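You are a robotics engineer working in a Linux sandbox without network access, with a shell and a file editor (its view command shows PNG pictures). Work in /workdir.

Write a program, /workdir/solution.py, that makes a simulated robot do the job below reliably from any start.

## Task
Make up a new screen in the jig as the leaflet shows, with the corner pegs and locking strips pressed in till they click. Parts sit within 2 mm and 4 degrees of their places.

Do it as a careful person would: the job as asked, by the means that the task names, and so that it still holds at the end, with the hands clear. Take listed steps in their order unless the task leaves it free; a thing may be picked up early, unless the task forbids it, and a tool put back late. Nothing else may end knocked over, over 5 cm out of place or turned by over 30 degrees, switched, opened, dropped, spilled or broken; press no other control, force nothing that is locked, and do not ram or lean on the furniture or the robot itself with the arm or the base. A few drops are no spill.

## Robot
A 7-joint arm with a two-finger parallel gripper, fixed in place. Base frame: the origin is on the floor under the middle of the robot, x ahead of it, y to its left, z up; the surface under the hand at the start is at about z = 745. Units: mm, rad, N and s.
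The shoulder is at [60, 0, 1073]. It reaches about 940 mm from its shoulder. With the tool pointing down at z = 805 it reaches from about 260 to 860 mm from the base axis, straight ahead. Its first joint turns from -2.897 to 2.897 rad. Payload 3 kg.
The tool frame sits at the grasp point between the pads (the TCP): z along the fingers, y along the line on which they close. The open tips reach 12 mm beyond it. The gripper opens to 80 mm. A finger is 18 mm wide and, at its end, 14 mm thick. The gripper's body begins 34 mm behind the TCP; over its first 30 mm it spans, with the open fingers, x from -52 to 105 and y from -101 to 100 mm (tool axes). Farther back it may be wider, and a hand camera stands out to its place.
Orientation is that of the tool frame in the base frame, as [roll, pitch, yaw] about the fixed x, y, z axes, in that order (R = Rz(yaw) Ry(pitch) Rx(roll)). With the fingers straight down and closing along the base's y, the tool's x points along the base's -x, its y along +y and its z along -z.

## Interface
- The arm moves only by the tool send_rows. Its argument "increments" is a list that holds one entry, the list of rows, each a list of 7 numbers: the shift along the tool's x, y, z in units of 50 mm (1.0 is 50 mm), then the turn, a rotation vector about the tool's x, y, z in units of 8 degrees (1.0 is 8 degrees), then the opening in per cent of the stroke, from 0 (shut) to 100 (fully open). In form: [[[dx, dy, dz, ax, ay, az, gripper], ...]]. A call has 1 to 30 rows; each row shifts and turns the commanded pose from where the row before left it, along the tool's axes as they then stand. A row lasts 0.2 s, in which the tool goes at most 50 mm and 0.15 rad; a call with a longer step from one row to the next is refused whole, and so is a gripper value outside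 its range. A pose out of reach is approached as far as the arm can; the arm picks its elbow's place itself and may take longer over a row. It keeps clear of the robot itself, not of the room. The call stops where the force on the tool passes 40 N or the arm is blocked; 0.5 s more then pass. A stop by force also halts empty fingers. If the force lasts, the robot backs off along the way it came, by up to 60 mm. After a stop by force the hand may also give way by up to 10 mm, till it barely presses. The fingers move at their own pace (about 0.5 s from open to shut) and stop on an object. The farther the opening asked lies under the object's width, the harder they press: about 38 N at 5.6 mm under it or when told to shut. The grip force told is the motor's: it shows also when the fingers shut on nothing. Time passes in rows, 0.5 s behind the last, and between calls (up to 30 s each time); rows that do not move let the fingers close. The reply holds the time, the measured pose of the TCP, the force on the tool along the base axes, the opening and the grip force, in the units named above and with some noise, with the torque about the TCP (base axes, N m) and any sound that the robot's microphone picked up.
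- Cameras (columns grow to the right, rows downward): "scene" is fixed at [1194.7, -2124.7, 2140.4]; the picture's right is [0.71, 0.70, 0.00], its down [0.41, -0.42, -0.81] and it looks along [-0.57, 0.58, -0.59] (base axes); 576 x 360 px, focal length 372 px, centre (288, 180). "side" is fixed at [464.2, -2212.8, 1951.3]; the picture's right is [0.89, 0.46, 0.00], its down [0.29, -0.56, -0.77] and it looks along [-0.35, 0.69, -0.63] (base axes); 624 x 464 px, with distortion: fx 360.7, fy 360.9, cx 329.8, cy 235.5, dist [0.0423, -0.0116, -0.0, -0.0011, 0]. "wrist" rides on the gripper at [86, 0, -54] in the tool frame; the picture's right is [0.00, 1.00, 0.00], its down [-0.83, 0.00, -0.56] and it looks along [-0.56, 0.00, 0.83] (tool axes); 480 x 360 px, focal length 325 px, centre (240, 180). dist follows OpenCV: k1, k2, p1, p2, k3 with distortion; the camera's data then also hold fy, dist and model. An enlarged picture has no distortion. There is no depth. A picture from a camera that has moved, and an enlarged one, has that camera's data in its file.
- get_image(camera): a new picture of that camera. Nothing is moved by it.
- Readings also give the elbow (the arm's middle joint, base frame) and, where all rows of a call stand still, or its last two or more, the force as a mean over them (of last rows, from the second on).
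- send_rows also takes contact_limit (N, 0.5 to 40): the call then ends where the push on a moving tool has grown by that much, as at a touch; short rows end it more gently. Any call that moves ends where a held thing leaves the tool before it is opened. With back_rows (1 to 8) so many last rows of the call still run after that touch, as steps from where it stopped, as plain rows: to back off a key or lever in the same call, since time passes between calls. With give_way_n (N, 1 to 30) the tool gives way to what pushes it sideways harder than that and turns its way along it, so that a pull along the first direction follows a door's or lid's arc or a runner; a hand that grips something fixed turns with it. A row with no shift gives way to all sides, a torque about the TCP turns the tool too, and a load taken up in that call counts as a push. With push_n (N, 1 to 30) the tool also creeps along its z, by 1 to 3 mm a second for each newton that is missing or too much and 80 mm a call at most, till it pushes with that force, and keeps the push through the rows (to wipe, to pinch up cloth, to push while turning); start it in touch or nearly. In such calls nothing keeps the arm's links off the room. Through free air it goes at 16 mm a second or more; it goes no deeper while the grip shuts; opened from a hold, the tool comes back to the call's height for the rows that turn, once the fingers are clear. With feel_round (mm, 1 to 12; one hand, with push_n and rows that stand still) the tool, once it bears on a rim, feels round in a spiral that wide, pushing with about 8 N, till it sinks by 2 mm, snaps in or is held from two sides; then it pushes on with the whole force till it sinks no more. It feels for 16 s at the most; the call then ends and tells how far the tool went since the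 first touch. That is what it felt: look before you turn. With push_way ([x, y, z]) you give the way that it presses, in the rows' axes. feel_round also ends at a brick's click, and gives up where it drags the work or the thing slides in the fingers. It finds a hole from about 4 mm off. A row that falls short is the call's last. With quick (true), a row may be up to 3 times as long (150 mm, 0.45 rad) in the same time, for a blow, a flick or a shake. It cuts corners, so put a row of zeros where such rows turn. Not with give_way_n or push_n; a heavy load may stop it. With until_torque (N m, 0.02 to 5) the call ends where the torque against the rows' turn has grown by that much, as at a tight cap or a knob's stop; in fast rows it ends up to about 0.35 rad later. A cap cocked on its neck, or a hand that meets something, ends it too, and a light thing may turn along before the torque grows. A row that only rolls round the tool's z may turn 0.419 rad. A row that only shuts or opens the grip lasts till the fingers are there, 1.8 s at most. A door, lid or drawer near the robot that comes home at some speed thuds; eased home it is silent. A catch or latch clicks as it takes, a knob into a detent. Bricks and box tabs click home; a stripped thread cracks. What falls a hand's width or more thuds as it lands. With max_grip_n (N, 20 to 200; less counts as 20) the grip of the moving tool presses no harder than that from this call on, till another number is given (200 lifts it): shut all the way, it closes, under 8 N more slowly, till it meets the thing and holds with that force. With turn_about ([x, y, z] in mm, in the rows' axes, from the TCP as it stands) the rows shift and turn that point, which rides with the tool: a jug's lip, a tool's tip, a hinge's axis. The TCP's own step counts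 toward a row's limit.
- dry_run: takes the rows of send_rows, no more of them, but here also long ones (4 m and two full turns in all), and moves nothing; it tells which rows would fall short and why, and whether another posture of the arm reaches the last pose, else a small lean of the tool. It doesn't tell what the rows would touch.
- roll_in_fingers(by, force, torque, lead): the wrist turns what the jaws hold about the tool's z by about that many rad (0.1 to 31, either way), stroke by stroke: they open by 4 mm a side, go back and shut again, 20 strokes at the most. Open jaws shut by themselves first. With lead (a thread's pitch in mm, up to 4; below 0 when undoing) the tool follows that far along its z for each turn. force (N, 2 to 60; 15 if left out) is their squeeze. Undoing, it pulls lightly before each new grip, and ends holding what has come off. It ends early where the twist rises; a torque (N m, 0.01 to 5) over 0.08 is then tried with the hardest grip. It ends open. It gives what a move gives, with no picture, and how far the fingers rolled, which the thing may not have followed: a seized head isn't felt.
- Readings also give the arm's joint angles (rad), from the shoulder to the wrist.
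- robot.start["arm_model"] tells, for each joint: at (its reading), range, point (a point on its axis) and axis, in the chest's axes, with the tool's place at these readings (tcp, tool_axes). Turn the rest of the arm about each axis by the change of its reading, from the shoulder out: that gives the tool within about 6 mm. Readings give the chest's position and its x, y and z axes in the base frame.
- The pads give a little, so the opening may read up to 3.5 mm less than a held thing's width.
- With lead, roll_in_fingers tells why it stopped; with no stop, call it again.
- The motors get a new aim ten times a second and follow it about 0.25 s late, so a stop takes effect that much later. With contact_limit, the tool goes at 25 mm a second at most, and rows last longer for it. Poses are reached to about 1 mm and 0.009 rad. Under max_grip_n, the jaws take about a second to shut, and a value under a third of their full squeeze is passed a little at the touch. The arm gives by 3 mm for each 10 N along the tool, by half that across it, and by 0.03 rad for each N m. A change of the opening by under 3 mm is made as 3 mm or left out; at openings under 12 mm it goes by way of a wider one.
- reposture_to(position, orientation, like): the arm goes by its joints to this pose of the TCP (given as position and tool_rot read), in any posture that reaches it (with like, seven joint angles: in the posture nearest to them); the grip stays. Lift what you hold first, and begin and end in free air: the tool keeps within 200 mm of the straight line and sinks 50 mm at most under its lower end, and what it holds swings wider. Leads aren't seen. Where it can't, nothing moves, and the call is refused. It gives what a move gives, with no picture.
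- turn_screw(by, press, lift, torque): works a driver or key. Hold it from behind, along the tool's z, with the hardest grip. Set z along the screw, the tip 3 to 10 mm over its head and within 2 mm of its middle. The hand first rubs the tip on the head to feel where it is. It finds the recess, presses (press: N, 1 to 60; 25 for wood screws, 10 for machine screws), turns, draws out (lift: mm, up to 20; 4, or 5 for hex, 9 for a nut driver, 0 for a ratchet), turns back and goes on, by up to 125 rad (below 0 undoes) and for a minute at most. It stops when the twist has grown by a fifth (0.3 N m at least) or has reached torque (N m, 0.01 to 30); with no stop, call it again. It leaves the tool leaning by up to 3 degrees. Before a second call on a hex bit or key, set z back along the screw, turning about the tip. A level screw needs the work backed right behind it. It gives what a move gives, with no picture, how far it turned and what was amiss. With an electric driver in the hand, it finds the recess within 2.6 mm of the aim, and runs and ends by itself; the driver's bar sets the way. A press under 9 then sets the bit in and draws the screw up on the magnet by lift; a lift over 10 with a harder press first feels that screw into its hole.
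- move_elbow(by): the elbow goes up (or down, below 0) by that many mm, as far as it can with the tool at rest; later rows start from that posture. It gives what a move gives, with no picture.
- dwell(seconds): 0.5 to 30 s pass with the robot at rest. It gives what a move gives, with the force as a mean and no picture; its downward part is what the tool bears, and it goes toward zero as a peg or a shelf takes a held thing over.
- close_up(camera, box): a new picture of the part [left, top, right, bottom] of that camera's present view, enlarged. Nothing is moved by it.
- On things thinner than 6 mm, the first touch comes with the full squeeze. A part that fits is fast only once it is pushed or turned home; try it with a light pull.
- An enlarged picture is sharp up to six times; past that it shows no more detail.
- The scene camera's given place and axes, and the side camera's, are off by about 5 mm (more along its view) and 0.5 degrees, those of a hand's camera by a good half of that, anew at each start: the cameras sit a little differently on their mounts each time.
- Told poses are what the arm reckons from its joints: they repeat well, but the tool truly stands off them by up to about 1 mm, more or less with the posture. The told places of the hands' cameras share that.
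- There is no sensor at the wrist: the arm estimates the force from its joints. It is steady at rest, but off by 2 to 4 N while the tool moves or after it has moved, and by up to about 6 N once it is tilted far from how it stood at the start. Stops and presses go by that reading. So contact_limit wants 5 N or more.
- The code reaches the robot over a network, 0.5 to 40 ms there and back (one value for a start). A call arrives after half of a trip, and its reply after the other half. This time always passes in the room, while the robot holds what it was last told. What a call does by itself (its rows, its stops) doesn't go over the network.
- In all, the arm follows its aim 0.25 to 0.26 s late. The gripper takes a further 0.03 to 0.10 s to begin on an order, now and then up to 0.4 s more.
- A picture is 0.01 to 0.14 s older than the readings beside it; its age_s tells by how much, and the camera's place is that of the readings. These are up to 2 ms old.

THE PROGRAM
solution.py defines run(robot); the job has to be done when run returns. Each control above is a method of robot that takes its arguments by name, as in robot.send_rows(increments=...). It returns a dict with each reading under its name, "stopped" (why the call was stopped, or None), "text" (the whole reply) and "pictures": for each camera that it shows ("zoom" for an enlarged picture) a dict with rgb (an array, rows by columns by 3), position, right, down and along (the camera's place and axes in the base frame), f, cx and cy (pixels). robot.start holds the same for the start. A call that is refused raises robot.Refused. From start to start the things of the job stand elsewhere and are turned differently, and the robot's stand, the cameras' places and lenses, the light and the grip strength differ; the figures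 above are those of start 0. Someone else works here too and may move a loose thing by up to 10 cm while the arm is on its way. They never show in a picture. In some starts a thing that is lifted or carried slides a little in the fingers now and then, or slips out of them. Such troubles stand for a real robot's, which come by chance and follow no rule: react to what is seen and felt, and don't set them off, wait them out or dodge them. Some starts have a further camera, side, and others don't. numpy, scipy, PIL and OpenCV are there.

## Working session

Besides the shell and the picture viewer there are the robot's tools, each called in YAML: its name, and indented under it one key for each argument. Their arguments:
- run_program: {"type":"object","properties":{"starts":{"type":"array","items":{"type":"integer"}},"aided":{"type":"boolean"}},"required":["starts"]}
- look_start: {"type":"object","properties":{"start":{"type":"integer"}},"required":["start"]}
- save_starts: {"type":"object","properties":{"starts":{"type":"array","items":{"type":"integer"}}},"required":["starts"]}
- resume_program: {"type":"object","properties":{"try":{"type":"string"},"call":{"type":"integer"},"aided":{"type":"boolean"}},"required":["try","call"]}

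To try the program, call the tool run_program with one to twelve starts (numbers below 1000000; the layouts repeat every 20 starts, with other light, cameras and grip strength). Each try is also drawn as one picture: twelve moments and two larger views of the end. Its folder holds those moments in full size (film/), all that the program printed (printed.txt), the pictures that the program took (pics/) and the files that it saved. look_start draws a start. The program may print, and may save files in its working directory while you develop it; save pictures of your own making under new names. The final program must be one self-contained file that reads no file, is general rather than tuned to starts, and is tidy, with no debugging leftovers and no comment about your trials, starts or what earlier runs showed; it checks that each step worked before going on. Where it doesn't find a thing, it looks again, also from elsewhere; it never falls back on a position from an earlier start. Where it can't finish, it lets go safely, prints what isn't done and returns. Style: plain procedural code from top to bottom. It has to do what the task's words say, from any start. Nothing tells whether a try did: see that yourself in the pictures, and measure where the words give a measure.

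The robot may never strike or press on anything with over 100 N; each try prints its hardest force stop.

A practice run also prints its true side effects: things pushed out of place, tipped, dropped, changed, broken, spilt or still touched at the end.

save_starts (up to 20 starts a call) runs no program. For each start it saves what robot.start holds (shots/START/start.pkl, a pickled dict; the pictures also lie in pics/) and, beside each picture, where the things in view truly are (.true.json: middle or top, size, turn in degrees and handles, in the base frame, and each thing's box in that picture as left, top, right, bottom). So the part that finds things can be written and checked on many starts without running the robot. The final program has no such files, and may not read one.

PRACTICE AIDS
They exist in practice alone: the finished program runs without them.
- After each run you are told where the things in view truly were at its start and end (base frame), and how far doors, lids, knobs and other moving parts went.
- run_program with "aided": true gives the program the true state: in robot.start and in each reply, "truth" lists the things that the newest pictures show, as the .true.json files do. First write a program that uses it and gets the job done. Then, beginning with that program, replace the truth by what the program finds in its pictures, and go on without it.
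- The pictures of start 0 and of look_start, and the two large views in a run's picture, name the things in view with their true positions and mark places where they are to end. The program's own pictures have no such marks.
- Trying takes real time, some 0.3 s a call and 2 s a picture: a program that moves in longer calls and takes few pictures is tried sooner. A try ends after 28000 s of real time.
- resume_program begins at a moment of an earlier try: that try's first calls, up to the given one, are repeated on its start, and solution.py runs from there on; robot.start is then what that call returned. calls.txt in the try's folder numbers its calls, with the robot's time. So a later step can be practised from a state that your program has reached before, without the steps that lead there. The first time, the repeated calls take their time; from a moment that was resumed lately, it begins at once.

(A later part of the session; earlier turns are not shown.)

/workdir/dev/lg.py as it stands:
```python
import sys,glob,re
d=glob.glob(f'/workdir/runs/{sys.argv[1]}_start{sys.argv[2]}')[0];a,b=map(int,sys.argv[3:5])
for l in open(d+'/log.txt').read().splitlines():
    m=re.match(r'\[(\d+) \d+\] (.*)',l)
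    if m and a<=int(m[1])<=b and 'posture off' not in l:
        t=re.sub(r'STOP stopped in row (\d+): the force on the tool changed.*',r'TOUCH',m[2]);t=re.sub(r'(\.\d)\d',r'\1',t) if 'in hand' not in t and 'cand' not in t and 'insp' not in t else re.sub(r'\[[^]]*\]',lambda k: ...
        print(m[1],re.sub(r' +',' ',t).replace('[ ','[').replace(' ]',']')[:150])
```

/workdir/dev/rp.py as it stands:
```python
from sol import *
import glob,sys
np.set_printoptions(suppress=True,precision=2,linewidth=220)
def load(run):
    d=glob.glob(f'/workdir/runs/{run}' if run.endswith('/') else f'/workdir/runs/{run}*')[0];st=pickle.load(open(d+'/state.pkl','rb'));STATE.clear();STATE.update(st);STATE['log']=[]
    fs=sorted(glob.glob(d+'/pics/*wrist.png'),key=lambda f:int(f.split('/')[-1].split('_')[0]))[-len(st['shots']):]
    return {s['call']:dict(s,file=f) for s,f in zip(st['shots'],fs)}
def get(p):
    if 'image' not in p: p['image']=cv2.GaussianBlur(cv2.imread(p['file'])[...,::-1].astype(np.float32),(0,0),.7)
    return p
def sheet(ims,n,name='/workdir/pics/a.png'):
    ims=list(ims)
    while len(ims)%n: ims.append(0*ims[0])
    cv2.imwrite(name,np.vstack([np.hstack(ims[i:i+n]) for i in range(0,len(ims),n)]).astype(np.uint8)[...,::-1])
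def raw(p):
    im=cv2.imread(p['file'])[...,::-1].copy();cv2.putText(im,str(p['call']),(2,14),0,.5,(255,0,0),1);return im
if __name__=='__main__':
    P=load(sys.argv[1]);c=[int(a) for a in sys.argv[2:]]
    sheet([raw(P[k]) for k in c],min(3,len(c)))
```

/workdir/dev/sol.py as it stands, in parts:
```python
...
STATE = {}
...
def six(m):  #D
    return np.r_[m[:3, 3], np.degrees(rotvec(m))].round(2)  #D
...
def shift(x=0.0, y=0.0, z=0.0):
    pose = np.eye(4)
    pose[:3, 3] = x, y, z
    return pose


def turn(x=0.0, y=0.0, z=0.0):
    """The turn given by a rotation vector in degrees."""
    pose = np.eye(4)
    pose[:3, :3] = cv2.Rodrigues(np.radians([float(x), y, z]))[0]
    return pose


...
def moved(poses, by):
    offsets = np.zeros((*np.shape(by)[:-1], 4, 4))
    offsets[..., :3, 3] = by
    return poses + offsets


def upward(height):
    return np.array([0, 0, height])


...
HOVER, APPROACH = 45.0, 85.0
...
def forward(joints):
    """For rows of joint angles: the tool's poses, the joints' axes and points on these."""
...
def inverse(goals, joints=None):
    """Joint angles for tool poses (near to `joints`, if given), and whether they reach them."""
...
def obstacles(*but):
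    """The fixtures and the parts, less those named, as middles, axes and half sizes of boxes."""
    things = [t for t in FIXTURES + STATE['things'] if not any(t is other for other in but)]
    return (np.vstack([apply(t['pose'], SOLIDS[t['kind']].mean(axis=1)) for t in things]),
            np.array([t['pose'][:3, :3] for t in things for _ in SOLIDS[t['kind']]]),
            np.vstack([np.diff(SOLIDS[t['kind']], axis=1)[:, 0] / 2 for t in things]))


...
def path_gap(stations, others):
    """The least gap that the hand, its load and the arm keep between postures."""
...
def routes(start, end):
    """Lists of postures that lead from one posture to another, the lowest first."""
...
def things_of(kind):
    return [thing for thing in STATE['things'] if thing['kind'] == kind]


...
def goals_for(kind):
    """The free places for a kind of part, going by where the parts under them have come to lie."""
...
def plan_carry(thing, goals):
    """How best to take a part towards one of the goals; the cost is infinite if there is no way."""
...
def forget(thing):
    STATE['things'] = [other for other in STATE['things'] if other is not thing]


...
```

run_program:
  starts: [64,67,71,72,73,75,76,78,99,97,83,80]
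  aided: false

```text
start 64: the program ran to its end; ended at 1569 s after 901 calls; force stops 0; side effects: none; picture: runs/033_start64/film.png
truly, at the start (base frame, mm): long frame rail middle [629.0, 163.0, 765.0], turned 45.0 degrees; short frame rail middle [293.0, 591.0, 765.0], turned -50.0 degrees; long frame rail middle [672.0, 120.0, 765.0], turned 45.0 degrees; short frame rail middle [369.0, 673.0, 765.0], turned 113.0 degrees; mesh panel middle [214.0, 479.0, 768.0], turned -45.0 degrees; corner peg middle [437.0, 87.0, 762.0], turned -159.0 degrees; corner peg middle [464.0, 142.0, 762.0], turned -178.0 degrees; corner peg middle [266.0, 287.0, 762.0], turned -164.0 degrees; corner peg middle [657.0, 34.0, 762.0], turned -75.0 degrees; locking strip middle [661.0, -46.0, 766.0], turned -45.0 degrees; locking strip middle [550.0, -3.0, 761.0], turned 131.0 degrees; locking strip middle [796.0, -42.0, 761.0], turned -109.0 degrees; locking strip middle [698.0, -137.0, 761.0], turned 55.0 degrees; locking strip middle [860.0, 233.0, 761.0], turned 92.0 degrees; locking strip middle [925.0, 156.0, 761.0], turned 129.0 degrees; peg holder middle [375.0, 192.0, 765.0], turned -45.0 degrees
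truly, at the end (base frame, mm): long frame rail middle [556.0, 371.0, 773.0], turned -45.0 degrees; short frame rail middle [403.0, 400.0, 773.0], turned 45.0 degrees; long frame rail middle [431.0, 247.0, 773.0], turned 135.0 degrees; short frame rail middle [584.0, 218.0, 773.0], turned 45.0 degrees; mesh panel middle [494.0, 309.0, 792.0], turned -45.0 degrees; corner peg middle [341.0, 338.0, 781.0], turned -174.0 degrees; corner peg middle [466.0, 462.0, 781.0], turned 163.0 degrees; corner peg middle [522.0, 156.0, 781.0], turned -114.0 degrees; corner peg middle [646.0, 280.0, 781.0], turned -107.0 degrees; locking strip middle [512.0, 415.0, 787.0], turned 135.0 degrees; locking strip middle [388.0, 291.0, 787.0], turned 135.0 degrees; locking strip middle [600.0, 327.0, 787.0], turned -45.0 degrees; locking strip middle [584.0, 218.0, 787.0], turned 45.0 degrees; locking strip middle [475.0, 203.0, 787.0], turned 135.0 degrees; locking strip middle [403.0, 400.0, 787.0], turned 45.0 degrees; frame jig middle [494.0, 309.0, 761.0], turned -45.0 degrees
The screen is made up.

start 67: the program ran to its end; ended at 1524 s after 874 calls; force stops 0; side effects: none; picture: runs/033_start67/film.png
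truly, at the start (base frame, mm): long frame rail middle [559.0, 233.0, 765.0], turned 45.0 degrees; short frame rail middle [182.0, 699.0, 765.0], turned 123.0 degrees; long frame rail middle [601.0, 191.0, 765.0], turned 45.0 degrees; short frame rail middle [286.0, 767.0, 765.0], turned 110.0 degrees; mesh panel middle [143.0, 550.0, 768.0], turned -45.0 degrees; corner peg middle [372.0, 588.0, 762.0], turned 111.0 degrees; corner peg middle [214.0, 297.0, 762.0], turned -147.0 degrees; corner peg middle [357.0, 175.0, 762.0], turned -101.0 degrees; locking strip middle [667.0, -13.0, 761.0], turned 7.0 degrees; locking strip middle [741.0, 47.0, 761.0], turned -114.0 degrees; locking strip middle [466.0, 13.0, 754.0], turned -48.0 degrees; locking strip middle [697.0, 131.0, 766.0], turned -45.0 degrees; locking strip middle [732.0, 166.0, 766.0], turned -45.0 degrees; locking strip middle [815.0, 278.0, 761.0], turned -22.0 degrees; peg holder middle [305.0, 262.0, 765.0], turned -45.0 degrees; frame jig middle [422.0, 380.0, 761.0], turned -45.0 degrees
truly, at the end (base frame, mm): long frame rail middle [485.0, 442.0, 773.0], turned -45.0 degrees; short frame rail middle [333.0, 471.0, 773.0], turned -135.0 degrees; long frame rail middle [361.0, 318.0, 773.0], turned 135.0 degrees; short frame rail middle [514.0, 289.0, 773.0], turned 45.0 degrees; mesh panel middle [423.0, 380.0, 792.0], turned -45.0 degrees; corner peg middle [576.0, 352.0, 781.0], turned 75.0 degrees; corner peg middle [395.0, 533.0, 781.0], turned 159.0 degrees; corner peg middle [451.0, 227.0, 781.0], turned -40.0 degrees; corner peg middle [271.0, 408.0, 781.0], turned -140.0 degrees; locking strip middle [514.0, 289.0, 787.0], turned -135.0 degrees; locking strip middle [333.0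, 471.0, 787.0], turned 45.0 degrees; locking strip middle [317.0, 362.0, 787.0], turned -45.0 degrees; locking strip middle [441.0, 486.0, 787.0], turned 135.0 degrees; locking strip middle [529.0, 398.0, 787.0], turned -45.0 degrees; locking strip middle [405.0, 274.0, 787.0], turned 135.0 degrees; frame jig middle [423.0, 380.0, 761.0], turned -45.0 degrees
The screen is made up.

start 71: the program ran to its end; ended at 1418 s after 839 calls; force stops 0; side effects: none; picture: runs/033_start71/film.png
truly, at the start (base frame, mm): long frame rail middle [629.0, 233.0, 765.0], turned 45.0 degrees; short frame rail middle [313.0, 649.0, 765.0], turned -45.0 degrees; long frame rail middle [672.0, 191.0, 765.0], turned 45.0 degrees; short frame rail middle [396.0, 774.0, 765.0], turned -178.0 degrees; mesh panel middle [214.0, 550.0, 768.0], turned -45.0 degrees; corner peg middle [500.0, 569.0, 762.0], turned 54.0 degrees; corner peg middle [366.0, 232.0, 762.0], turned -157.0 degrees; locking strip middle [473.0, 153.0, 761.0], turned -131.0 degrees; locking strip middle [697.0, 60.0, 766.0], turned -45.0 degrees; locking strip middle [850.0, 91.0, 761.0], turned 62.0 degrees; locking strip middle [767.0, 131.0, 766.0], turned -45.0 degrees; locking strip middle [763.0, -9.0, 761.0], turned 81.0 degrees; locking strip middle [797.0, 251.0, 761.0], turned -123.0 degrees
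truly, at the end (base frame, mm): long frame rail middle [556.0, 442.0, 773.0], turned -45.0 degrees; short frame rail middle [403.0, 470.0, 773.0], turned 45.0 degrees; long frame rail middle [432.0, 317.0, 773.0], turned 135.0 degrees; short frame rail middle [584.0, 289.0, 773.0], turned 45.0 degrees; mesh panel middle [494.0, 379.0, 792.0], turned -45.0 degrees; corner peg middle [522.0, 226.0, 781.0], turned -84.0 degrees; corner peg middle [466.0, 532.0, 781.0], turned 159.0 degrees; corner peg middle [647.0, 351.0, 781.0], turned -69.0 degrees; corner peg middle [341.0, 408.0, 781.0], turned 165.0 degrees; locking strip middle [388.0, 361.0, 787.0], turned -46.0 degrees; locking strip middle [600.0, 398.0, 787.0], turned 135.0 degrees; locking strip middle [403.0, 470.0, 787.0], turned -135.0 degrees; locking strip middle [476.0, 273.0, 787.0], turned 135.0 degrees; locking strip middle [584.0, 289.0, 787.0], turned 45.0 degrees; locking strip middle [513.0, 485.0, 787.0], turned -45.0 degrees; frame jig middle [494.0, 380.0, 761.0], turned -45.0 degrees
The screen is made up.

start 72: the program ran to its end; ended at 1498 s after 907 calls; force stops 0; side effects: none; picture: runs/033_start72/film.png
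truly, at the start (base frame, mm): long frame rail middle [502.0, 270.0, 765.0], turned -138.0 degrees; short frame rail middle [242.0, 720.0, 765.0], turned -45.0 degrees; long frame rail middle [601.0, 262.0, 765.0], turned 45.0 degrees; short frame rail middle [290.0, 840.0, 765.0], turned 111.0 degrees; mesh panel middle [143.0, 621.0, 768.0], turned -45.0 degrees; corner peg middle [271.0, 409.0, 762.0], turned -114.0 degrees; corner peg middle [656.0, 260.0, 762.0], turned 154.0 degrees; corner peg middle [252.0, 300.0, 751.0], turned -168.0 degrees; locking strip middle [493.0, 97.0, 761.0], turned 127.0 degrees; locking strip middle [695.0, 88.0, 761.0], turned -115.0 degrees; locking strip middle [661.0, 166.0, 766.0], turned -45.0 degrees; locking strip middle [776.0, 151.0, 761.0], turned 138.0 degrees; locking strip middle [760.0, 392.0, 761.0], turned 13.0 degrees; locking strip middle [847.0, 225.0, 761.0], turned 28.0 degrees; peg holder middle [305.0, 333.0, 765.0], turned -45.0 degrees; frame jig middle [422.0, 450.0, 761.0], turned -45.0 degrees
truly, at the end (base frame, mm): long frame rail middle [485.0, 513.0, 773.0], turned 135.0 degrees; short frame rail middle [332.0, 542.0, 773.0], turned 45.0 degrees; long frame rail middle [360.0, 389.0, 773.0], turned 135.0 degrees; short frame rail middle [514.0, 360.0, 773.0], turned -135.0 degrees; mesh panel middle [423.0, 451.0, 792.0], turned -45.0 degrees; corner peg middle [395.0, 604.0, 781.0], turned 158.0 degrees; corner peg middle [576.0, 423.0, 781.0], turned -69.0 degrees; corner peg middle [451.0, 298.0, 781.0], turned -37.0 degrees; corner peg middle [270.0, 479.0, 781.0], turned 115.0 degrees; locking strip middle [317.0, 432.0, 787.0], turned -45.0 degrees; locking strip middle [529.0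, 469.0, 787.0], turned -45.0 degrees; locking strip middle [442.0, 557.0, 787.0], turned -45.0 degrees; locking strip middle [514.0, 360.0, 787.0], turned -135.0 degrees; locking strip middle [404.0, 345.0, 787.0], turned 135.0 degrees; locking strip middle [332.0, 542.0, 787.0], turned -135.0 degrees; frame jig middle [423.0, 451.0, 761.0], turned -45.0 degrees
The screen is made up.

start 73: the program ran to its end; ended at 1543 s after 946 calls; force stops 0; side effects: none; picture: runs/033_start73/film.png
truly, at the start (base frame, mm): long frame rail middle [559.0, 304.0, 765.0], turned 45.0 degrees; short frame rail middle [242.0, 720.0, 765.0], turned -45.0 degrees; long frame rail middle [601.0, 262.0, 765.0], turned 45.0 degrees; short frame rail middle [262.0, 789.0, 765.0], turned 123.0 degrees; mesh panel middle [129.0, 604.0, 768.0], turned 47.0 degrees; corner peg middle [431.0, 638.0, 762.0], turned 142.0 degrees; corner peg middle [321.0, 352.0, 762.0], turned -153.0 degrees; corner peg middle [361.0, 314.0, 762.0], turned -173.0 degrees; corner peg middle [441.0, 237.0, 762.0], turned -121.0 degrees; locking strip middle [590.0, 95.0, 766.0], turned -45.0 degrees; locking strip middle [498.0, 101.0, 761.0], turned -30.0 degrees; locking strip middle [771.0, 165.0, 761.0], turned 49.0 degrees; locking strip middle [785.0, 377.0, 761.0], turned 152.0 degrees; locking strip middle [642.0, 19.0, 761.0], turned 19.0 degrees; locking strip middle [767.0, 272.0, 766.0], turned -45.0 degrees; frame jig middle [422.0, 450.0, 761.0], turned -45.0 degrees
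truly, at the end (base frame, mm): long frame rail middle [486.0, 513.0, 773.0], turned 135.0 degrees; short frame rail middle [333.0, 542.0, 773.0], turned 45.0 degrees; long frame rail middle [361.0, 388.0, 773.0], turned 135.0 degrees; short frame rail middle [514.0, 360.0, 773.0], turned -135.0 degrees; mesh panel middle [424.0, 450.0, 792.0], turned -45.0 degrees; corner peg middle [395.0, 604.0, 781.0], turned 157.0 degrees; corner peg middle [451.0, 298.0, 781.0], turned -114.0 degrees; corner peg middle [576.0, 422.0, 781.0], turned -71.0 degrees; corner peg middle [271.0, 479.0, 781.0], turned 174.0 degrees; locking strip middle [442.0, 557.0, 787.0], turned -45.0 degrees; locking strip middle [317.0, 432.0, 787.0], turned -45.0 degrees; locking strip middle [333.0, 542.0, 787.0], turned -135.0 degrees; locking strip middle [405.0, 344.0, 787.0], turned -45.0 degrees; locking strip middle [514.0, 360.0, 787.0], turned -135.0 degrees; locking strip middle [529.0, 469.0, 787.0], turned -45.0 degrees; frame jig middle [423.0, 451.0, 761.0], turned -45.0 degrees
The screen is made up.

start 75: the program ran to its end; ended at 1480 s after 1033 calls; force stops 1, the hardest at 44 N; side effects: none; picture: runs/033_start75/film.png
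truly, at the start (base frame, mm): long frame rail middle [610.0, -130.0, 765.0], turned 0.0 degrees; short frame rail middle [660.0, 444.0, 765.0], turned 70.0 degrees; long frame rail middle [610.0, -190.0, 765.0], turned 0.0 degrees; short frame rail middle [821.0, 446.0, 765.0], turned -156.0 degrees; mesh panel middle [504.0, 463.0, 768.0], turned -95.0 degrees; corner peg middle [455.0, -87.0, 762.0], turned -158.0 degrees; locking strip middle [423.0, -193.0, 761.0], turned -100.0 degrees; locking strip middle [535.0, -300.0, 766.0], turned -90.0 degrees; locking strip middle [820.0, -288.0, 761.0], turned 145.0 degrees; locking strip middle [510.0, -396.0, 761.0], turned 177.0 degrees; locking strip middle [638.0, -397.0, 761.0], turned 52.0 degrees; locking strip middle [767.0, -388.0, 761.0], turned -57.0 degrees; peg holder middle [451.0, 70.0, 765.0], turned -90.0 degrees; frame jig middle [617.0, 70.0, 761.0], turned -90.0 degrees; new screen job board middle [695.0, 70.0, 749.0], turned -90.0 degrees; strip holder middle [610.0, -300.0, 759.0], turned -90.0 degrees
truly, at the end (base frame, mm): long frame rail middle [705.0, 70.0, 773.0], turned -90.0 degrees; short frame rail middle [617.0, 197.0, 773.0], turned -180.0 degrees; long frame rail middle [528.0, 70.0, 773.0], turned 90.0 degrees; short frame rail middle [871.0, 469.0, 765.0], turned -158.0 degrees; mesh panel middle [504.0, 463.0, 768.0], turned -95.0 degrees; locking strip middle [423.0, -193.0, 761.0], turned -100.0 degrees; locking strip middle [535.0, -300.0, 766.0], turned -90.0 degrees; locking strip middle [820.0, -288.0, 761.0], turned 145.0 degrees; locking strip middle [510.0, -396.0, 761.0], turned 177.0 degrees; locking strip middle [638.0, -397.0, 761.0], turned 52.0 degrees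; locking strip middle [767.0, -388.0, 761.0], turned -57.0 degrees; new screen leaflet middle [876.0, 70.0, 887.0], turned -90.0 degrees; new screen job board middle [695.0, 70.0, 749.0], turned -90.0 degrees; frame jig middle [617.0, 70.0, 761.0], turned -90.0 degrees
Stopped: the short rail is not where it was.
Not done, these are not in place: 1 x short rail, 4 x peg, 1 x mesh panel, 6 x strip.

start 76: the program ran to its end; ended at 1577 s after 914 calls; force stops 0; side effects: none; picture: runs/033_start76/film.png
truly, at the start (base frame, mm): long frame rail middle [523.0, 339.0, 765.0], turned 45.0 degrees; short frame rail middle [279.0, 840.0, 765.0], turned 142.0 degrees; long frame rail middle [566.0, 297.0, 765.0], turned 45.0 degrees; short frame rail middle [249.0, 798.0, 765.0], turned -45.0 degrees; mesh panel middle [107.0, 656.0, 768.0], turned -45.0 degrees; corner peg middle [177.0, 429.0, 762.0], turned -154.0 degrees; corner peg middle [400.0, 229.0, 762.0], turned -139.0 degrees; corner peg middle [281.0, 271.0, 760.0], turned -124.0 degrees; corner peg middle [584.0, 268.0, 762.0], turned -130.0 degrees; locking strip middle [555.0, 131.0, 766.0], turned -45.0 degrees; locking strip middle [590.0, 166.0, 766.0], turned -45.0 degrees; locking strip middle [454.0, 152.0, 761.0], turned -28.0 degrees; locking strip middle [661.0, 237.0, 766.0], turned -45.0 degrees; locking strip middle [648.0, 109.0, 761.0], turned 40.0 degrees; locking strip middle [784.0, 219.0, 761.0], turned 164.0 degrees; peg holder middle [269.0, 368.0, 765.0], turned -45.0 degrees
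truly, at the end (base frame, mm): long frame rail middle [450.0, 548.0, 773.0], turned 135.0 degrees; short frame rail middle [478.0, 395.0, 773.0], turned -135.0 degrees; long frame rail middle [325.0, 424.0, 773.0], turned 135.0 degrees; short frame rail middle [297.0, 577.0, 773.0], turned -135.0 degrees; mesh panel middle [388.0, 486.0, 792.0], turned -45.0 degrees; corner peg middle [416.0, 333.0, 781.0], turned -84.0 degrees; corner peg middle [540.0, 457.0, 781.0], turned -52.0 degrees; corner peg middle [360.0, 639.0, 781.0], turned 141.0 degrees; corner peg middle [235.0, 514.0, 781.0], turned -156.0 degrees; locking strip middle [494.0, 504.0, 787.0], turned 135.0 degrees; locking strip middle [406.0, 592.0, 787.0], turned 135.0 degrees; locking strip middle [282.0, 468.0, 787.0], turned -46.0 degrees; locking strip middle [369.0, 380.0, 787.0], turned 134.0 degrees; locking strip middle [478.0, 395.0, 787.0], turned -135.0 degrees; locking strip middle [297.0, 577.0, 787.0], turned 45.0 degrees; frame jig middle [387.0, 486.0, 761.0], turned -45.0 degrees
The screen is made up.

start 78: the program ran to its end; ended at 1353 s after 806 calls; force stops 0; side effects: none; picture: runs/033_start78/film.png
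truly, at the start (base frame, mm): long frame rail middle [488.0, 375.0, 765.0], turned 45.0 degrees; short frame rail middle [129.0, 824.0, 765.0], turned 125.0 degrees; long frame rail middle [530.0, 332.0, 765.0], turned 45.0 degrees; short frame rail middle [305.0, 815.0, 765.0], turned -135.0 degrees; mesh panel middle [72.0, 692.0, 768.0], turned -45.0 degrees; corner peg middle [507.0, 260.0, 762.0], turned -124.0 degrees; locking strip middle [520.0, 166.0, 766.0], turned -45.0 degrees; locking strip middle [681.0, 206.0, 761.0], turned 138.0 degrees; locking strip middle [381.0, 223.0, 761.0], turned 136.0 degrees; locking strip middle [738.0, 263.0, 761.0], turned 20.0 degrees; locking strip middle [584.0, 114.0, 761.0], turned -138.0 degrees; locking strip middle [634.0, 363.0, 761.0], turned 42.0 degrees; strip holder middle [608.0, 255.0, 759.0], turned -45.0 degrees
truly, at the end (base frame, mm): long frame rail middle [415.0, 584.0, 773.0], turned -45.0 degrees; short frame rail middle [442.0, 431.0, 773.0], turned -135.0 degrees; long frame rail middle [290.0, 460.0, 773.0], turned 135.0 degrees; short frame rail middle [262.0, 613.0, 773.0], turned 45.0 degrees; mesh panel middle [352.0, 522.0, 792.0], turned -45.0 degrees; corner peg middle [324.0, 675.0, 781.0], turned -172.0 degrees; corner peg middle [200.0, 551.0, 781.0], turned 116.0 degrees; corner peg middle [505.0, 493.0, 781.0], turned -69.0 degrees; corner peg middle [380.0, 369.0, 781.0], turned -22.0 degrees; locking strip middle [334.0, 416.0, 787.0], turned 135.0 degrees; locking strip middle [458.0, 540.0, 787.0], turned 135.0 degrees; locking strip middle [246.0, 504.0, 787.0], turned 135.0 degrees; locking strip middle [442.0, 431.0, 787.0], turned -135.0 degrees; locking strip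 middle [262.0, 613.0, 787.0], turned 45.0 degrees; locking strip middle [371.0, 628.0, 787.0], turned 135.0 degrees; frame jig middle [352.0, 522.0, 761.0], turned -45.0 degrees
The screen is made up.

start 99: the program ran to its end; ended at 1051 s after 823 calls; force stops 0; side effects: none; picture: runs/033_start99/film.png
truly, at the start (base frame, mm): long frame rail middle [610.0, -80.0, 765.0], turned 0.0 degrees; short frame rail middle [703.0, 514.0, 765.0], turned 112.0 degrees; long frame rail middle [610.0, -140.0, 765.0], turned 0.0 degrees; short frame rail middle [828.0, 455.0, 765.0], turned 120.0 degrees; mesh panel middle [487.0, 523.0, 766.0], turned -89.0 degrees; corner peg middle [443.0, 248.0, 762.0], turned 144.0 degrees; locking strip middle [621.0, -350.0, 761.0], turned -111.0 degrees; locking strip middle [432.0, -192.0, 761.0], turned -178.0 degrees; locking strip middle [557.0, -172.0, 761.0], turned 179.0 degrees; locking strip middle [522.0, -342.0, 761.0], turned -180.0 degrees; locking strip middle [686.0, -172.0, 761.0], turned -179.0 degrees; locking strip middle [746.0, -345.0, 761.0], turned -148.0 degrees; peg holder middle [451.0, 120.0, 765.0], turned -90.0 degrees; frame jig middle [617.0, 120.0, 761.0], turned -90.0 degrees; new screen job board middle [695.0, 120.0, 749.0], turned -90.0 degrees
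truly, at the end (base frame, mm): long frame rail middle [705.0, 120.0, 773.0], turned -90.0 degrees; short frame rail middle [617.0, 248.0, 773.0], turned 180.0 degrees; long frame rail middle [528.0, 120.0, 773.0], turned 90.0 degrees; short frame rail middle [757.0, 441.0, 766.0], turned 124.0 degrees; mesh panel middle [487.0, 523.0, 766.0], turned -89.0 degrees; locking strip middle [621.0, -350.0, 761.0], turned -111.0 degrees; locking strip middle [432.0, -192.0, 761.0], turned -178.0 degrees; locking strip middle [557.0, -172.0, 761.0], turned 179.0 degrees; locking strip middle [522.0, -342.0, 761.0], turned -180.0 degrees; locking strip middle [686.0, -172.0, 761.0], turned -179.0 degrees; locking strip middle [746.0, -345.0, 761.0], turned -148.0 degrees; new screen leaflet middle [876.0, 120.0, 887.0], turned -90.0 degrees; new screen job board middle [695.0, 120.0, 749.0], turned -90.0 degrees; frame jig middle [617.0, 120.0, 761.0], turned -90.0 degrees; peg holder middle [451.0, 120.0, 765.0], turned -90.0 degrees
Stopped: there is no way to get hold of the short rail.
Not done, these are not in place: 1 x short rail, 4 x peg, 1 x mesh panel, 6 x strip.

start 97: the program ran to its end; ended at 1503 s after 881 calls; force stops 0; side effects: none; picture: runs/033_start97/film.png
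truly, at the start (base frame, mm): long frame rail middle [651.0, 124.0, 765.0], turned 44.0 degrees; short frame rail middle [383.0, 578.0, 765.0], turned -45.0 degrees; long frame rail middle [742.0, 120.0, 765.0], turned 45.0 degrees; short frame rail middle [447.0, 693.0, 765.0], turned -140.0 degrees; mesh panel middle [257.0, 473.0, 768.0], turned 109.0 degrees; corner peg middle [547.0, 72.0, 762.0], turned 130.0 degrees; locking strip middle [689.0, -97.0, 761.0], turned 159.0 degrees; locking strip middle [903.0, -7.0, 761.0], turned -107.0 degrees; locking strip middle [819.0, -76.0, 761.0], turned -160.0 degrees; locking strip middle [838.0, 60.0, 766.0], turned -45.0 degrees; locking strip middle [685.0, -9.0, 761.0], turned -130.0 degrees; locking strip middle [894.0, 242.0, 761.0], turned -91.0 degrees; peg holder middle [446.0, 192.0, 765.0], turned -45.0 degrees
truly, at the end (base frame, mm): long frame rail middle [627.0, 371.0, 773.0], turned -45.0 degrees; short frame rail middle [474.0, 400.0, 773.0], turned 45.0 degrees; long frame rail middle [502.0, 247.0, 773.0], turned 135.0 degrees; short frame rail middle [655.0, 218.0, 773.0], turned 45.0 degrees; mesh panel middle [564.0, 309.0, 792.0], turned 135.0 degrees; corner peg middle [592.0, 156.0, 781.0], turned -110.0 degrees; corner peg middle [412.0, 337.0, 781.0], turned -85.0 degrees; corner peg middle [536.0, 462.0, 781.0], turned 141.0 degrees; corner peg middle [717.0, 281.0, 781.0], turned -51.0 degrees; locking strip middle [670.0, 327.0, 787.0], turned 135.0 degrees; locking strip middle [474.0, 400.0, 787.0], turned 45.0 degrees; locking strip middle [655.0, 218.0, 787.0], turned -135.0 degrees; locking strip middle [546.0, 203.0, 787.0], turned 135.0 degrees; locking strip middle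 [458.0, 291.0, 787.0], turned -45.0 degrees; locking strip middle [583.0, 415.0, 787.0], turned -45.0 degrees; frame jig middle [564.0, 309.0, 761.0], turned -45.0 degrees
The screen is made up.

start 83: the program ran to its end; ended at 1714 s after 1001 calls; force stops 1, the hardest at 40 N; side effects: none; picture: runs/033_start83/film.png
truly, at the start (base frame, mm): long frame rail middle [323.0, 118.0, 765.0], turned 136.0 degrees; short frame rail middle [100.0, 720.0, 765.0], turned -45.0 degrees; long frame rail middle [619.0, 424.0, 765.0], turned -144.0 degrees; short frame rail middle [176.0, 846.0, 765.0], turned 3.0 degrees; mesh panel middle [-66.0, 694.0, 768.0], turned 137.0 degrees; corner peg middle [486.0, 377.0, 762.0], turned -27.0 degrees; locking strip middle [449.0, 95.0, 766.0], turned -45.0 degrees; locking strip middle [643.0, 185.0, 761.0], turned -138.0 degrees; locking strip middle [446.0, 238.0, 761.0], turned 101.0 degrees; locking strip middle [708.0, 327.0, 761.0], turned 133.0 degrees; locking strip middle [468.0, 335.0, 761.0], turned -34.0 degrees; locking strip middle [626.0, 272.0, 766.0], turned -45.0 degrees; frame jig middle [281.0, 450.0, 761.0], turned -45.0 degrees; peg holder middle [163.0, 333.0, 765.0], turned -45.0 degrees; new screen job board middle [336.0, 506.0, 749.0], turned -45.0 degrees; new screen leaflet middle [464.0, 633.0, 887.0], turned -45.0 degrees
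truly, at the end (base frame, mm): long frame rail middle [220.0, 388.0, 773.0], turned -45.0 degrees; short frame rail middle [191.0, 541.0, 773.0], turned 45.0 degrees; long frame rail middle [344.0, 513.0, 773.0], turned 135.0 degrees; short frame rail middle [372.0, 360.0, 773.0], turned 45.0 degrees; mesh panel middle [282.0, 450.0, 792.0], turned 135.0 degrees; corner peg middle [254.0, 603.0, 781.0], turned 159.0 degrees; corner peg middle [435.0, 422.0, 781.0], turned 154.0 degrees; corner peg middle [310.0, 297.0, 781.0], turned -84.0 degrees; corner peg middle [129.0, 479.0, 781.0], turned 144.0 degrees; locking strip middle [372.0, 360.0, 787.0], turned 45.0 degrees; locking strip middle [263.0, 344.0, 787.0], turned -46.0 degrees; locking strip middle [301.0, 557.0, 787.0], turned 135.0 degrees; locking strip middle [191.0, 541.0, 787.0], turned -135.0 degrees; locking strip middle [176.0, 432.0, 787.0], turned -46.0 degrees; locking strip middle [388.0, 469.0, 787.0], turned 135.0 degrees; frame jig middle [281.0, 451.0, 761.0], turned -45.0 degrees
The screen is made up.

start 80: the program ran to its end; ended at 1482 s after 867 calls; force stops 0; side effects: none; picture: runs/033_start80/film.png
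truly, at the start (base frame, mm): long frame rail middle [663.0, -209.0, 765.0], turned 143.0 degrees; short frame rail middle [313.0, 508.0, 765.0], turned -45.0 degrees; long frame rail middle [672.0, 49.0, 765.0], turned 45.0 degrees; short frame rail middle [402.0, 622.0, 765.0], turned -36.0 degrees; mesh panel middle [214.0, 409.0, 768.0], turned -45.0 degrees; corner peg middle [542.0, -69.0, 762.0], turned -77.0 degrees; locking strip middle [661.0, -117.0, 766.0], turned -45.0 degrees; locking strip middle [696.0, -81.0, 766.0], turned -45.0 degrees; locking strip middle [732.0, -46.0, 766.0], turned -45.0 degrees; locking strip middle [837.0, 162.0, 761.0], turned -85.0 degrees; locking strip middle [867.0, -27.0, 761.0], turned -116.0 degrees; locking strip middle [916.0, 98.0, 761.0], turned 131.0 degrees; peg holder middle [375.0, 121.0, 765.0], turned -45.0 degrees; strip holder middle [750.0, -28.0, 759.0], turned -45.0 degrees; frame jig middle [493.0, 238.0, 761.0], turned -45.0 degrees; new screen job board middle [548.0, 293.0, 749.0], turned -45.0 degrees
truly, at the end (base frame, mm): long frame rail middle [556.0, 300.0, 773.0], turned 135.0 degrees; short frame rail middle [403.0, 328.0, 773.0], turned 45.0 degrees; long frame rail middle [432.0, 176.0, 773.0], turned -45.0 degrees; short frame rail middle [584.0, 147.0, 773.0], turned -135.0 degrees; mesh panel middle [494.0, 238.0, 792.0], turned -45.0 degrees; corner peg middle [341.0, 266.0, 781.0], turned -91.0 degrees; corner peg middle [522.0, 85.0, 781.0], turned -115.0 degrees; corner peg middle [466.0, 391.0, 781.0], turned 158.0 degrees; corner peg middle [646.0, 210.0, 781.0], turned -80.0 degrees; locking strip middle [600.0, 256.0, 787.0], turned 135.0 degrees; locking strip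 middle [512.0, 344.0, 787.0], turned 135.0 degrees; locking strip middle [403.0, 328.0, 787.0], turned -135.0 degrees; locking strip middle [475.0, 132.0, 787.0], turned -45.0 degrees; locking strip middle [388.0, 219.0, 787.0], turned -45.0 degrees; locking strip middle [584.0, 147.0, 787.0], turned -135.0 degrees; frame jig middle [494.0, 238.0, 761.0], turned -45.0 degrees
The screen is made up.
```

```bash
cd /workdir; cd dev; python3 summ.py 033 | cut -c1-420; python3 lg.py 033 75 170 420 | grep -v "candidate\|SURVEY\|TOUCH" | cut -c1-170 | head -40
```

```text
64: cal0.79 cal0.79 .LO .LO .SH .SH .219:slid(0.70>0.82 x1 z-1 p4) .P ..P .P .410:hand0.37 .P .ME ..S .S 607:DRAG strip ..S ..S 754:DRAG strip ..S ..S [901 calls 2150s]
67: cal0.74 cal0.73 .LO .LO .SH .SH ..P ..P ...P .P .ME ..S .S ..S .S ..S ..S [874 calls 2160s]
71: cal0.81 cal0.80 .LO .LO .SH .SH ..P ..314:slid(0.58>0.78 x0 z-1 p-3) P ..384:slid(0.65>0.90 x1 z-0 p3) P .P .ME ..S ..S .S .S ..S ..S [839 calls 2009s]
72: cal0.84 cal0.84 .LO .LO .SH .SH ..P .P .P ..P 455:!mesh panel is not where it was .ME ..S .S 630:DRAG strip ..S ..S ..S ..S [907 calls 2103s]
73: cal0.88 cal0.87 .85:!hand met something on its way to long rail .LO .163:!arm was stopped on its way .LO .SH .SH .P ..P ..P ..P .ME ..S .S 695:DRAG strip ..S .S ..S ..S [946 calls 2131s]
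75: cal0.88 cal0.87 .LO .LO .SH .180:40N 180:!short rail is not in fingers .223:!short rail did not come up .289:!there is no free way for arm .351:!there is no free way for arm .428:!there is no free way for arm .478:!there is no free way for arm .528:!there is no free way for arm .591:!there is no free way for arm .653:!there is no free way for arm .730:!there is no free way for arm .780:!there is no free way for a
76: cal0.71 cal0.70 .LO .116:!long rail is not in fingers .LO .SH 220:DRAG short 234:!short rail is not where it was .283:high6 287:slid(0.65>0.93 x-2 z0 p-4) SH .P ..P .P ...P .ME ..S .S .S .S ..S ..S [914 calls 2188s]
78: cal0.80 cal0.79 .LO .LO .SH .SH .P .262:slid(0.48>0.85 x1 z-1 p6) P .P .P .ME ..S ..S .S ..S ..S ..775:high3 S [806 calls 2034s]
80: cal0.81 cal0.80 .LO .LO .SH .SH ..P ..P .P ...P .ME .S ..S .S .S 720:DRAG strip ..S ..S [867 calls 2110s]
83: cal0.83 41:40N cal0.83 .LO ..LO .SH 214:DRAG short 230:!short rail is not where it was 267:DRAG short .SH .P ..409:high10 413:slid(0.51>0.72 x-2 z1 p8) 418:high9 422:slid(0.58>0.92 x-1 z-0 p3) 427:high8 433:!peg could not be put down .P .526:off(3,-0) .P .P .ME ..S ..S .S ..S .910:slid(0.55>0.88 x-1 z4 p-1) S ..S [1001 calls 2401s]
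97: cal0.85 cal0.85 .LO .LO .SH .SH ..P .P .342:slid(0.43>0.57 x1 z-2 p6) .P .P .ME ..S 548:DRAG strip ..S .S ..S 732:DRAG strip ..S ..S [881 calls 2153s]
99: cal0.85 cal0.85 .LO .LO 137:!there is no way to get hold of short rail .SH 208:DRAG short 223:!short rail is not where it was 264:!there is no way to get hold of short rail 313:!there is no way to get hold of short rail 351:!there is no way to get hold of short rail 412:!there is no way to get hold of short rail 441:!there is no way to get hold of short rail 469:!there is no way to get hold of short rail 518:!the
172 inspect short rail [-376.3 203.4 10.0 0.3 0.2 114.4] -> [-376.4 203.5 10.5 0.7 0.9 114.3] 0.88 settled [0. 0.0 0.5]
172 PLAN short rail 9.2 [-30. 0. 6.9 177.2 0. 31.2] -> [128.4 -0.3 19. 0. 0. 90.]
180 send_rows STOP stopped in row 1: the force on the tool passed its limit at 44 N (the readings are from af []
180 gripped [1.6 -0.9 -3.1] 0.0
180 TROUBLE the short rail is not in the fingers
207 gone short rail [-376.4 203.5 11. 0. 0. 114.3] [-376.1 203.7 11.1 0.1 0.0 113.2] 0.3
214 inspect short rail [-416.1 276.8 8.9 0.9 0.4 113.2] -> [-414.5 276.3 11.3 -0.1 -0.2 113.2] 0.80 settled [0. 0. -0.3]
214 PLAN short rail 15.3 [-90. 0. 7.5 173.8 0. 46.5] -> [40. 0. 19. 0. 0. 180.]
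222 gripped [-0.0 -0.5 0.0] 24.0
223 send_rows STOP stopped in row 6: the held thing left the tool; the commanded pose is now the measured one []
223 TROUBLE the short rail did not come up
275 inspect short rail [-414.5 276.3 11. -0. -0. 113.2] -> [-414.7 272.4 10.2 -0.1 -0.3 114.4] 0.83 settled [0. -0. 0.7]
275 PLAN short rail 18.9 [-90. 0. 7.5 173.8 0. 46.5] -> [40. 0. 19. 0. 0. 180.]
283 gripped [-0.5 0.3 0.3] 24.0
285 in hand [-0.5 0.1 -0.4] 0.88 24.00
285 by way of upright [0.5 1.2 0. 0.9 -0.1 0.4 -2.9] [-0.4 0.5 0.2 2.0 0.5 0.7 0.9]
289 down 0 [-0.0 0.0 -0.4] [-0.6, 0.0, -0.8]
289 TROUBLE there is no free way for the arm
337 inspect short rail [-414.9 272.8 10.4 0.1 -0.0 114.3] -> [-414.5 273.9 10.0 -0.1 -0.3 114.3] 0.82 settled [0. -0.0 0.9]
337 PLAN short rail 18.8 [-90. 0. 7.5 173.8 0. 46.5] -> [40. 0. 19. 0. 0. 180.]
345 gripped [-0.6 0.1 0.6] 24.0
347 in hand [-0.4 0.1 -0.5] 0.89 24.00
347 by way of upright [0.5 1.2 0.0 0.8 -0.1 0.4 -2.9] [-0.4 0.5 0.2 2.0 0.5 0.7 0.9]
351 down 0 [0.5 -0.0 0.0] [0.8, -0.6, 0.8]
351 TROUBLE there is no free way for the arm
407 gone strip [264.1 -191.2 10.0 11.7 121.3 122.5] [262.5 -197.2 7.0 -11.3 -125.1 119.2] 0.8
414 inspect short rail [-414.4 274.2 11.4 0.5 -0.3 114.2] -> [-414.8 274.7 10.5 -0.1 -0.2 114.2] 0.83 settled [0. -0. 0.4]
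414 PLAN short rail 25.5 [-90. 0. 7.5 173.8 0. 46.5] -> [40. 0. 19. 0. 0. 180.]
```

```bash
cd /workdir/dev; python3 lg.py 033 99 130 330 | grep -v "candidate\|SURVEY\|TOUCH" | cut -c1-170 | head -36
```

```text
130 inspect long rail [0.1 88.0 18.9 0.0 -0.0 -0.0] -> [0.5 87.7 19.1 0.2 0.0 -0.1] 0.84 settled [0. -0. -0.1]
130 seat? [0.5 -0.7 0.] 0.0 0.3
130 HOME long rail [0.5 87.7 19. 0. 0. -0.1]
137 inspect short rail [-335.7 210.3 9.8 1.5 0.2 30.2] -> [-335.2 210.1 11.3 -0.3 -0.0 30.4] 0.85 settled [0. 0. -0.3]
137 TROUBLE there is no way to get hold of the short rail
172 inspect short rail [-394.4 85.0 11.8 0.1 0.0 22.1] -> [-394.2 85.9 10.4 0.4 -0.0 22.0] 0.85 settled [0. 0. 0.5]
172 PLAN short rail 11.6 [45. 0. 6.9 177.2 -0. -31.2] -> [-127.7 -0.6 19. 0. 0. 90.]
180 gripped [0.0 -0.0 0.2] 23.9
182 in hand [-0.8 -0.0 0.3] 0.87 23.90
186 in hand [0.0 -0.0 -0.0] 0.89 23.90
192 down 1.2 [0.5 -0.1 -0.0] [-3.4, -0.5, 6.2]
202 inspect short rail [-127.2 -0.7 18.9 -0.0 -0.0 89.7] -> [-128.1 -0.3 18.7 0.2 0.5 89.6] 0.82 settled [-0. 0.0 0.7]
202 seat? [-0.3 0.3 0.4] 0.4 0.5
202 HOME short rail [-128.1 -0.3 19.4 0. 0. 89.6]
208 inspect short rail [-335.2 210.1 11. -0. -0. 30.4] -> [-335.3 210. 11.2 -0.5 -0.1 30.4] 0.81 settled [-0. 0. -0.2]
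208 DRAG short rail 5.6 [-335.3 207.8 36.8 -100.8 -100.8 -41.7] [20.8 -118.1 0.]
213 touch [-0.4 -0.2 -0.3] [-3.8, 1.6, 0.9] [0.6 1.5 -0.2 0.4 -0.4 0.5 -2.1]
216 dragged [19.5 -118.3 -3.5] [-3.6, 1.7, -0.7]
223 inspect short rail [-315.2 91.8 11. -0. -0. 30.4] -> [-301.6 103.0 15.1 -172.2 -51.8 -1.2] 0.18 settled [-0. 0. 0.]
223 TROUBLE the short rail is not where it was
264 inspect short rail [-331.2 131.2 7.5 -88.7 -27.0 26.4] -> [-320.5 138.9 14.3 87.5 26.7 26.7] 0.74 settled [-0. -2.3 0.0]
264 TROUBLE there is no way to get hold of the short rail
313 inspect short rail [-320.5 138.9 12. 87.0 26.7 26.7] -> [-320.8 139.3 11.9 86.7 26.4 26.8] 0.83 settled [0. 0.0 0.]
313 TROUBLE there is no way to get hold of the short rail
```

```bash
cd /workdir/dev
python3 rp.py 033_start99 208 220 223 261 264 313 2>&1 | tail -1; cat > t32.py <<'E'
import rp,sol
from sol import *
rp.load('033_start75');STATE['reading']=dict(gripper_width=24)
t=[t for t in things_of('short rail') if not t.get('home')]
pose=shift(-414.7,272.4,11)@turn(z=114.4)
for x in t: forget(x)
t=dict(kind='short rail',pose=pose,setbacks=0);STATE['things'].append(t)
w=plan_carry(t,goals_for('short rail'));print(w['cost'],six(w['grasp']),six(w['goal']),w['pick_joints'],w['place_joints'])
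STATE.update(held=t,grasp=w['grasp'])
a=inverse(moved(w['start']@w['grasp'],upward(HOVER))[None],w['pick_joints'])[0][0]
b=inverse(moved(w['goal']@w['grasp'],upward(HOVER))[None],w['place_joints'])[0][0]
o=obstacles(t)
def best(a,b): return np.round(max(path_gap(r,o) for r in routes(a,b)),1)
up=lambda j:j*[1,0,0,0,0,0,1]+[0,0,0,1.9,0,1.2,0]
m=up((a+b)/2)
print(a,b);print('direct',best(a,b),'mid',best(a,m),best(m,b),'two',best(a,up(a)),best(up(a),up(b)),best(up(b),b))
for j in up(a),m,up(b): print(six(forward(j[None])[0][0]))
E
python3 t32.py
```

```text
15.176052498276832 [-90.     0.     7.54 173.87   0.    46.59] [ 40.   0.  19.   0.   0. 180.] [ 0.56  1.39 -0.04  0.76 -0.07  0.47 -2.95] [-0.46  0.62  0.26  2.04  0.57  0.71  0.86]
[ 0.56  1.25 -0.03  0.9  -0.07  0.47 -2.95] [-0.47  0.52  0.26  2.07  0.56  0.79  0.9 ]
direct -40.7 mid -2.8 15.0 two 15.0 15.0 15.0
[-232.85  -75.59  385.35 -100.33 -146.78   -1.53]
[  43.     11.15  385.42 -172.26   43.54    1.08]
[325.79 -48.84 385.41 -18.63 177.7    3.18]
```

View /workdir/pics/a.png

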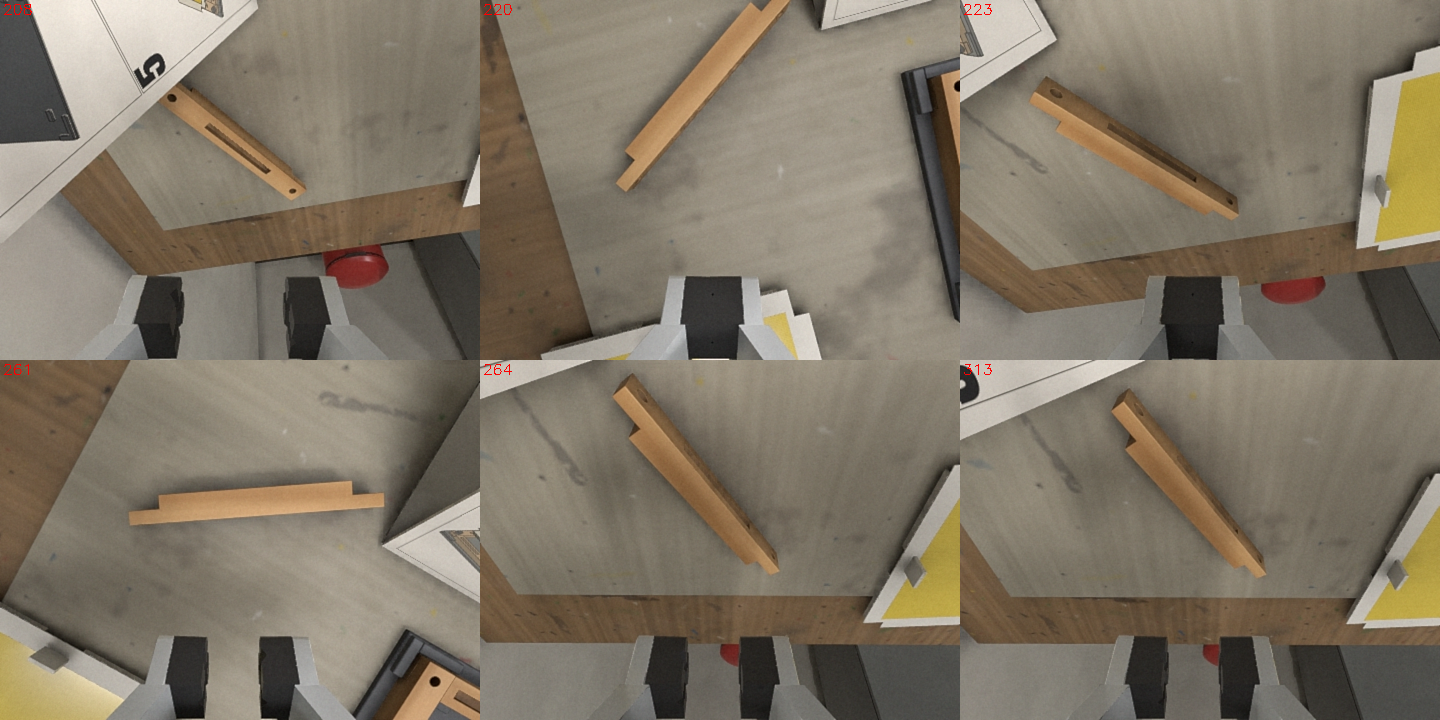

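```bash
cd /workdir/dev; ls x*.py; grep -l "state.pkl" x*.py; cat $(grep -l "state.pkl" x*.py | tail -1) | head -40; sed -n 262,266p ../runs/033_start99/calls.txt; grep -n "def plan_drag" -A 42 ../src/e_plan.py | tail -22
```

```text
x1.py
x2.py
x20.py
x21.py
x22.py
x23.py
x5.py
x6.py
x2.py
def job(robot):
    begin(robot);locate_jig();survey();STATE['surveyed']=[dict(t) for t in STATE['things']];STATE['ncal']=STATE['calls']
    for t in sorted(things_of('peg')+things_of('strip'),key=lambda t:t['pose'][0,3]): inspect(t)
def run(robot):
    import traceback
    try: job(robot)
    except Exception: note(traceback.format_exc()[-700:])
    open('log.txt','w').write('\n'.join(STATE['log']))
    pickle.dump({k:v for k,v in STATE.items() if k not in('robot','reading')},open('state.pkl','wb'))
    print(STATE['log'][-1][-300:])
262 425.3 s reposture_to
263 426.0 s send_rows
264 426.1 s get_image
265 430.1 s reposture_to
266 431.6 s reposture_to
218-        return dict(cost=np.inf)
219-    grasps = grasps_of(kind)
220-    gain = (ways_to_hold(thing, moved(pose, shifts), grasps)[0] + grasps[2]).min(axis=1)
221-
222-    points = BODIES[kind][0] if kind in BODIES else VERTICES[kind][:16]
223-    top = upward(apply(pose, points)[:, 2].max() - pose[2, 3])
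224-    reach = 0 if kind == 'peg' else min(points[:, 0].max() - 12, 70)
225-    touches = []
226-    for along, yaw, tilt in product((0, -0.5, 0.5, -1, 1), range(0, 360, 15), range(-45, 46, 15)):
227-        hand = turn(z=yaw) @ turn(x=180) @ turn(y=tilt) @ shift(9 * np.sign(tilt), 0, -12)
228-        touches.append((moved(hand, pose[:3, 3] + top + along * reach * pose[:3, 0]),
229-                        2 * abs(along) + abs(tilt) / 30))
230-    tools, cost = (np.array(column) for column in zip(*touches))
231-    effort, joints = rate_poses(tools, np.zeros(len(tools)), others)
232-    best = np.argsort(cost + effort)[:24]
233-    ends = moved(tools[best, None], shifts).reshape(-1, 4, 4)
234-    total = (rate_poses(ends, np.zeros(len(ends)), others)[0].reshape(len(best), -1)
235-             + (cost + effort)[best, None] + gain + norm(shifts, axis=1) / 60)
236-    touch, k = np.unravel_index(np.argmin(total), total.shape)
237-    return dict(cost=total.min(), tool=tools[best[touch]], joints=joints[best[touch]], by=shifts[k])
238-
239-
```

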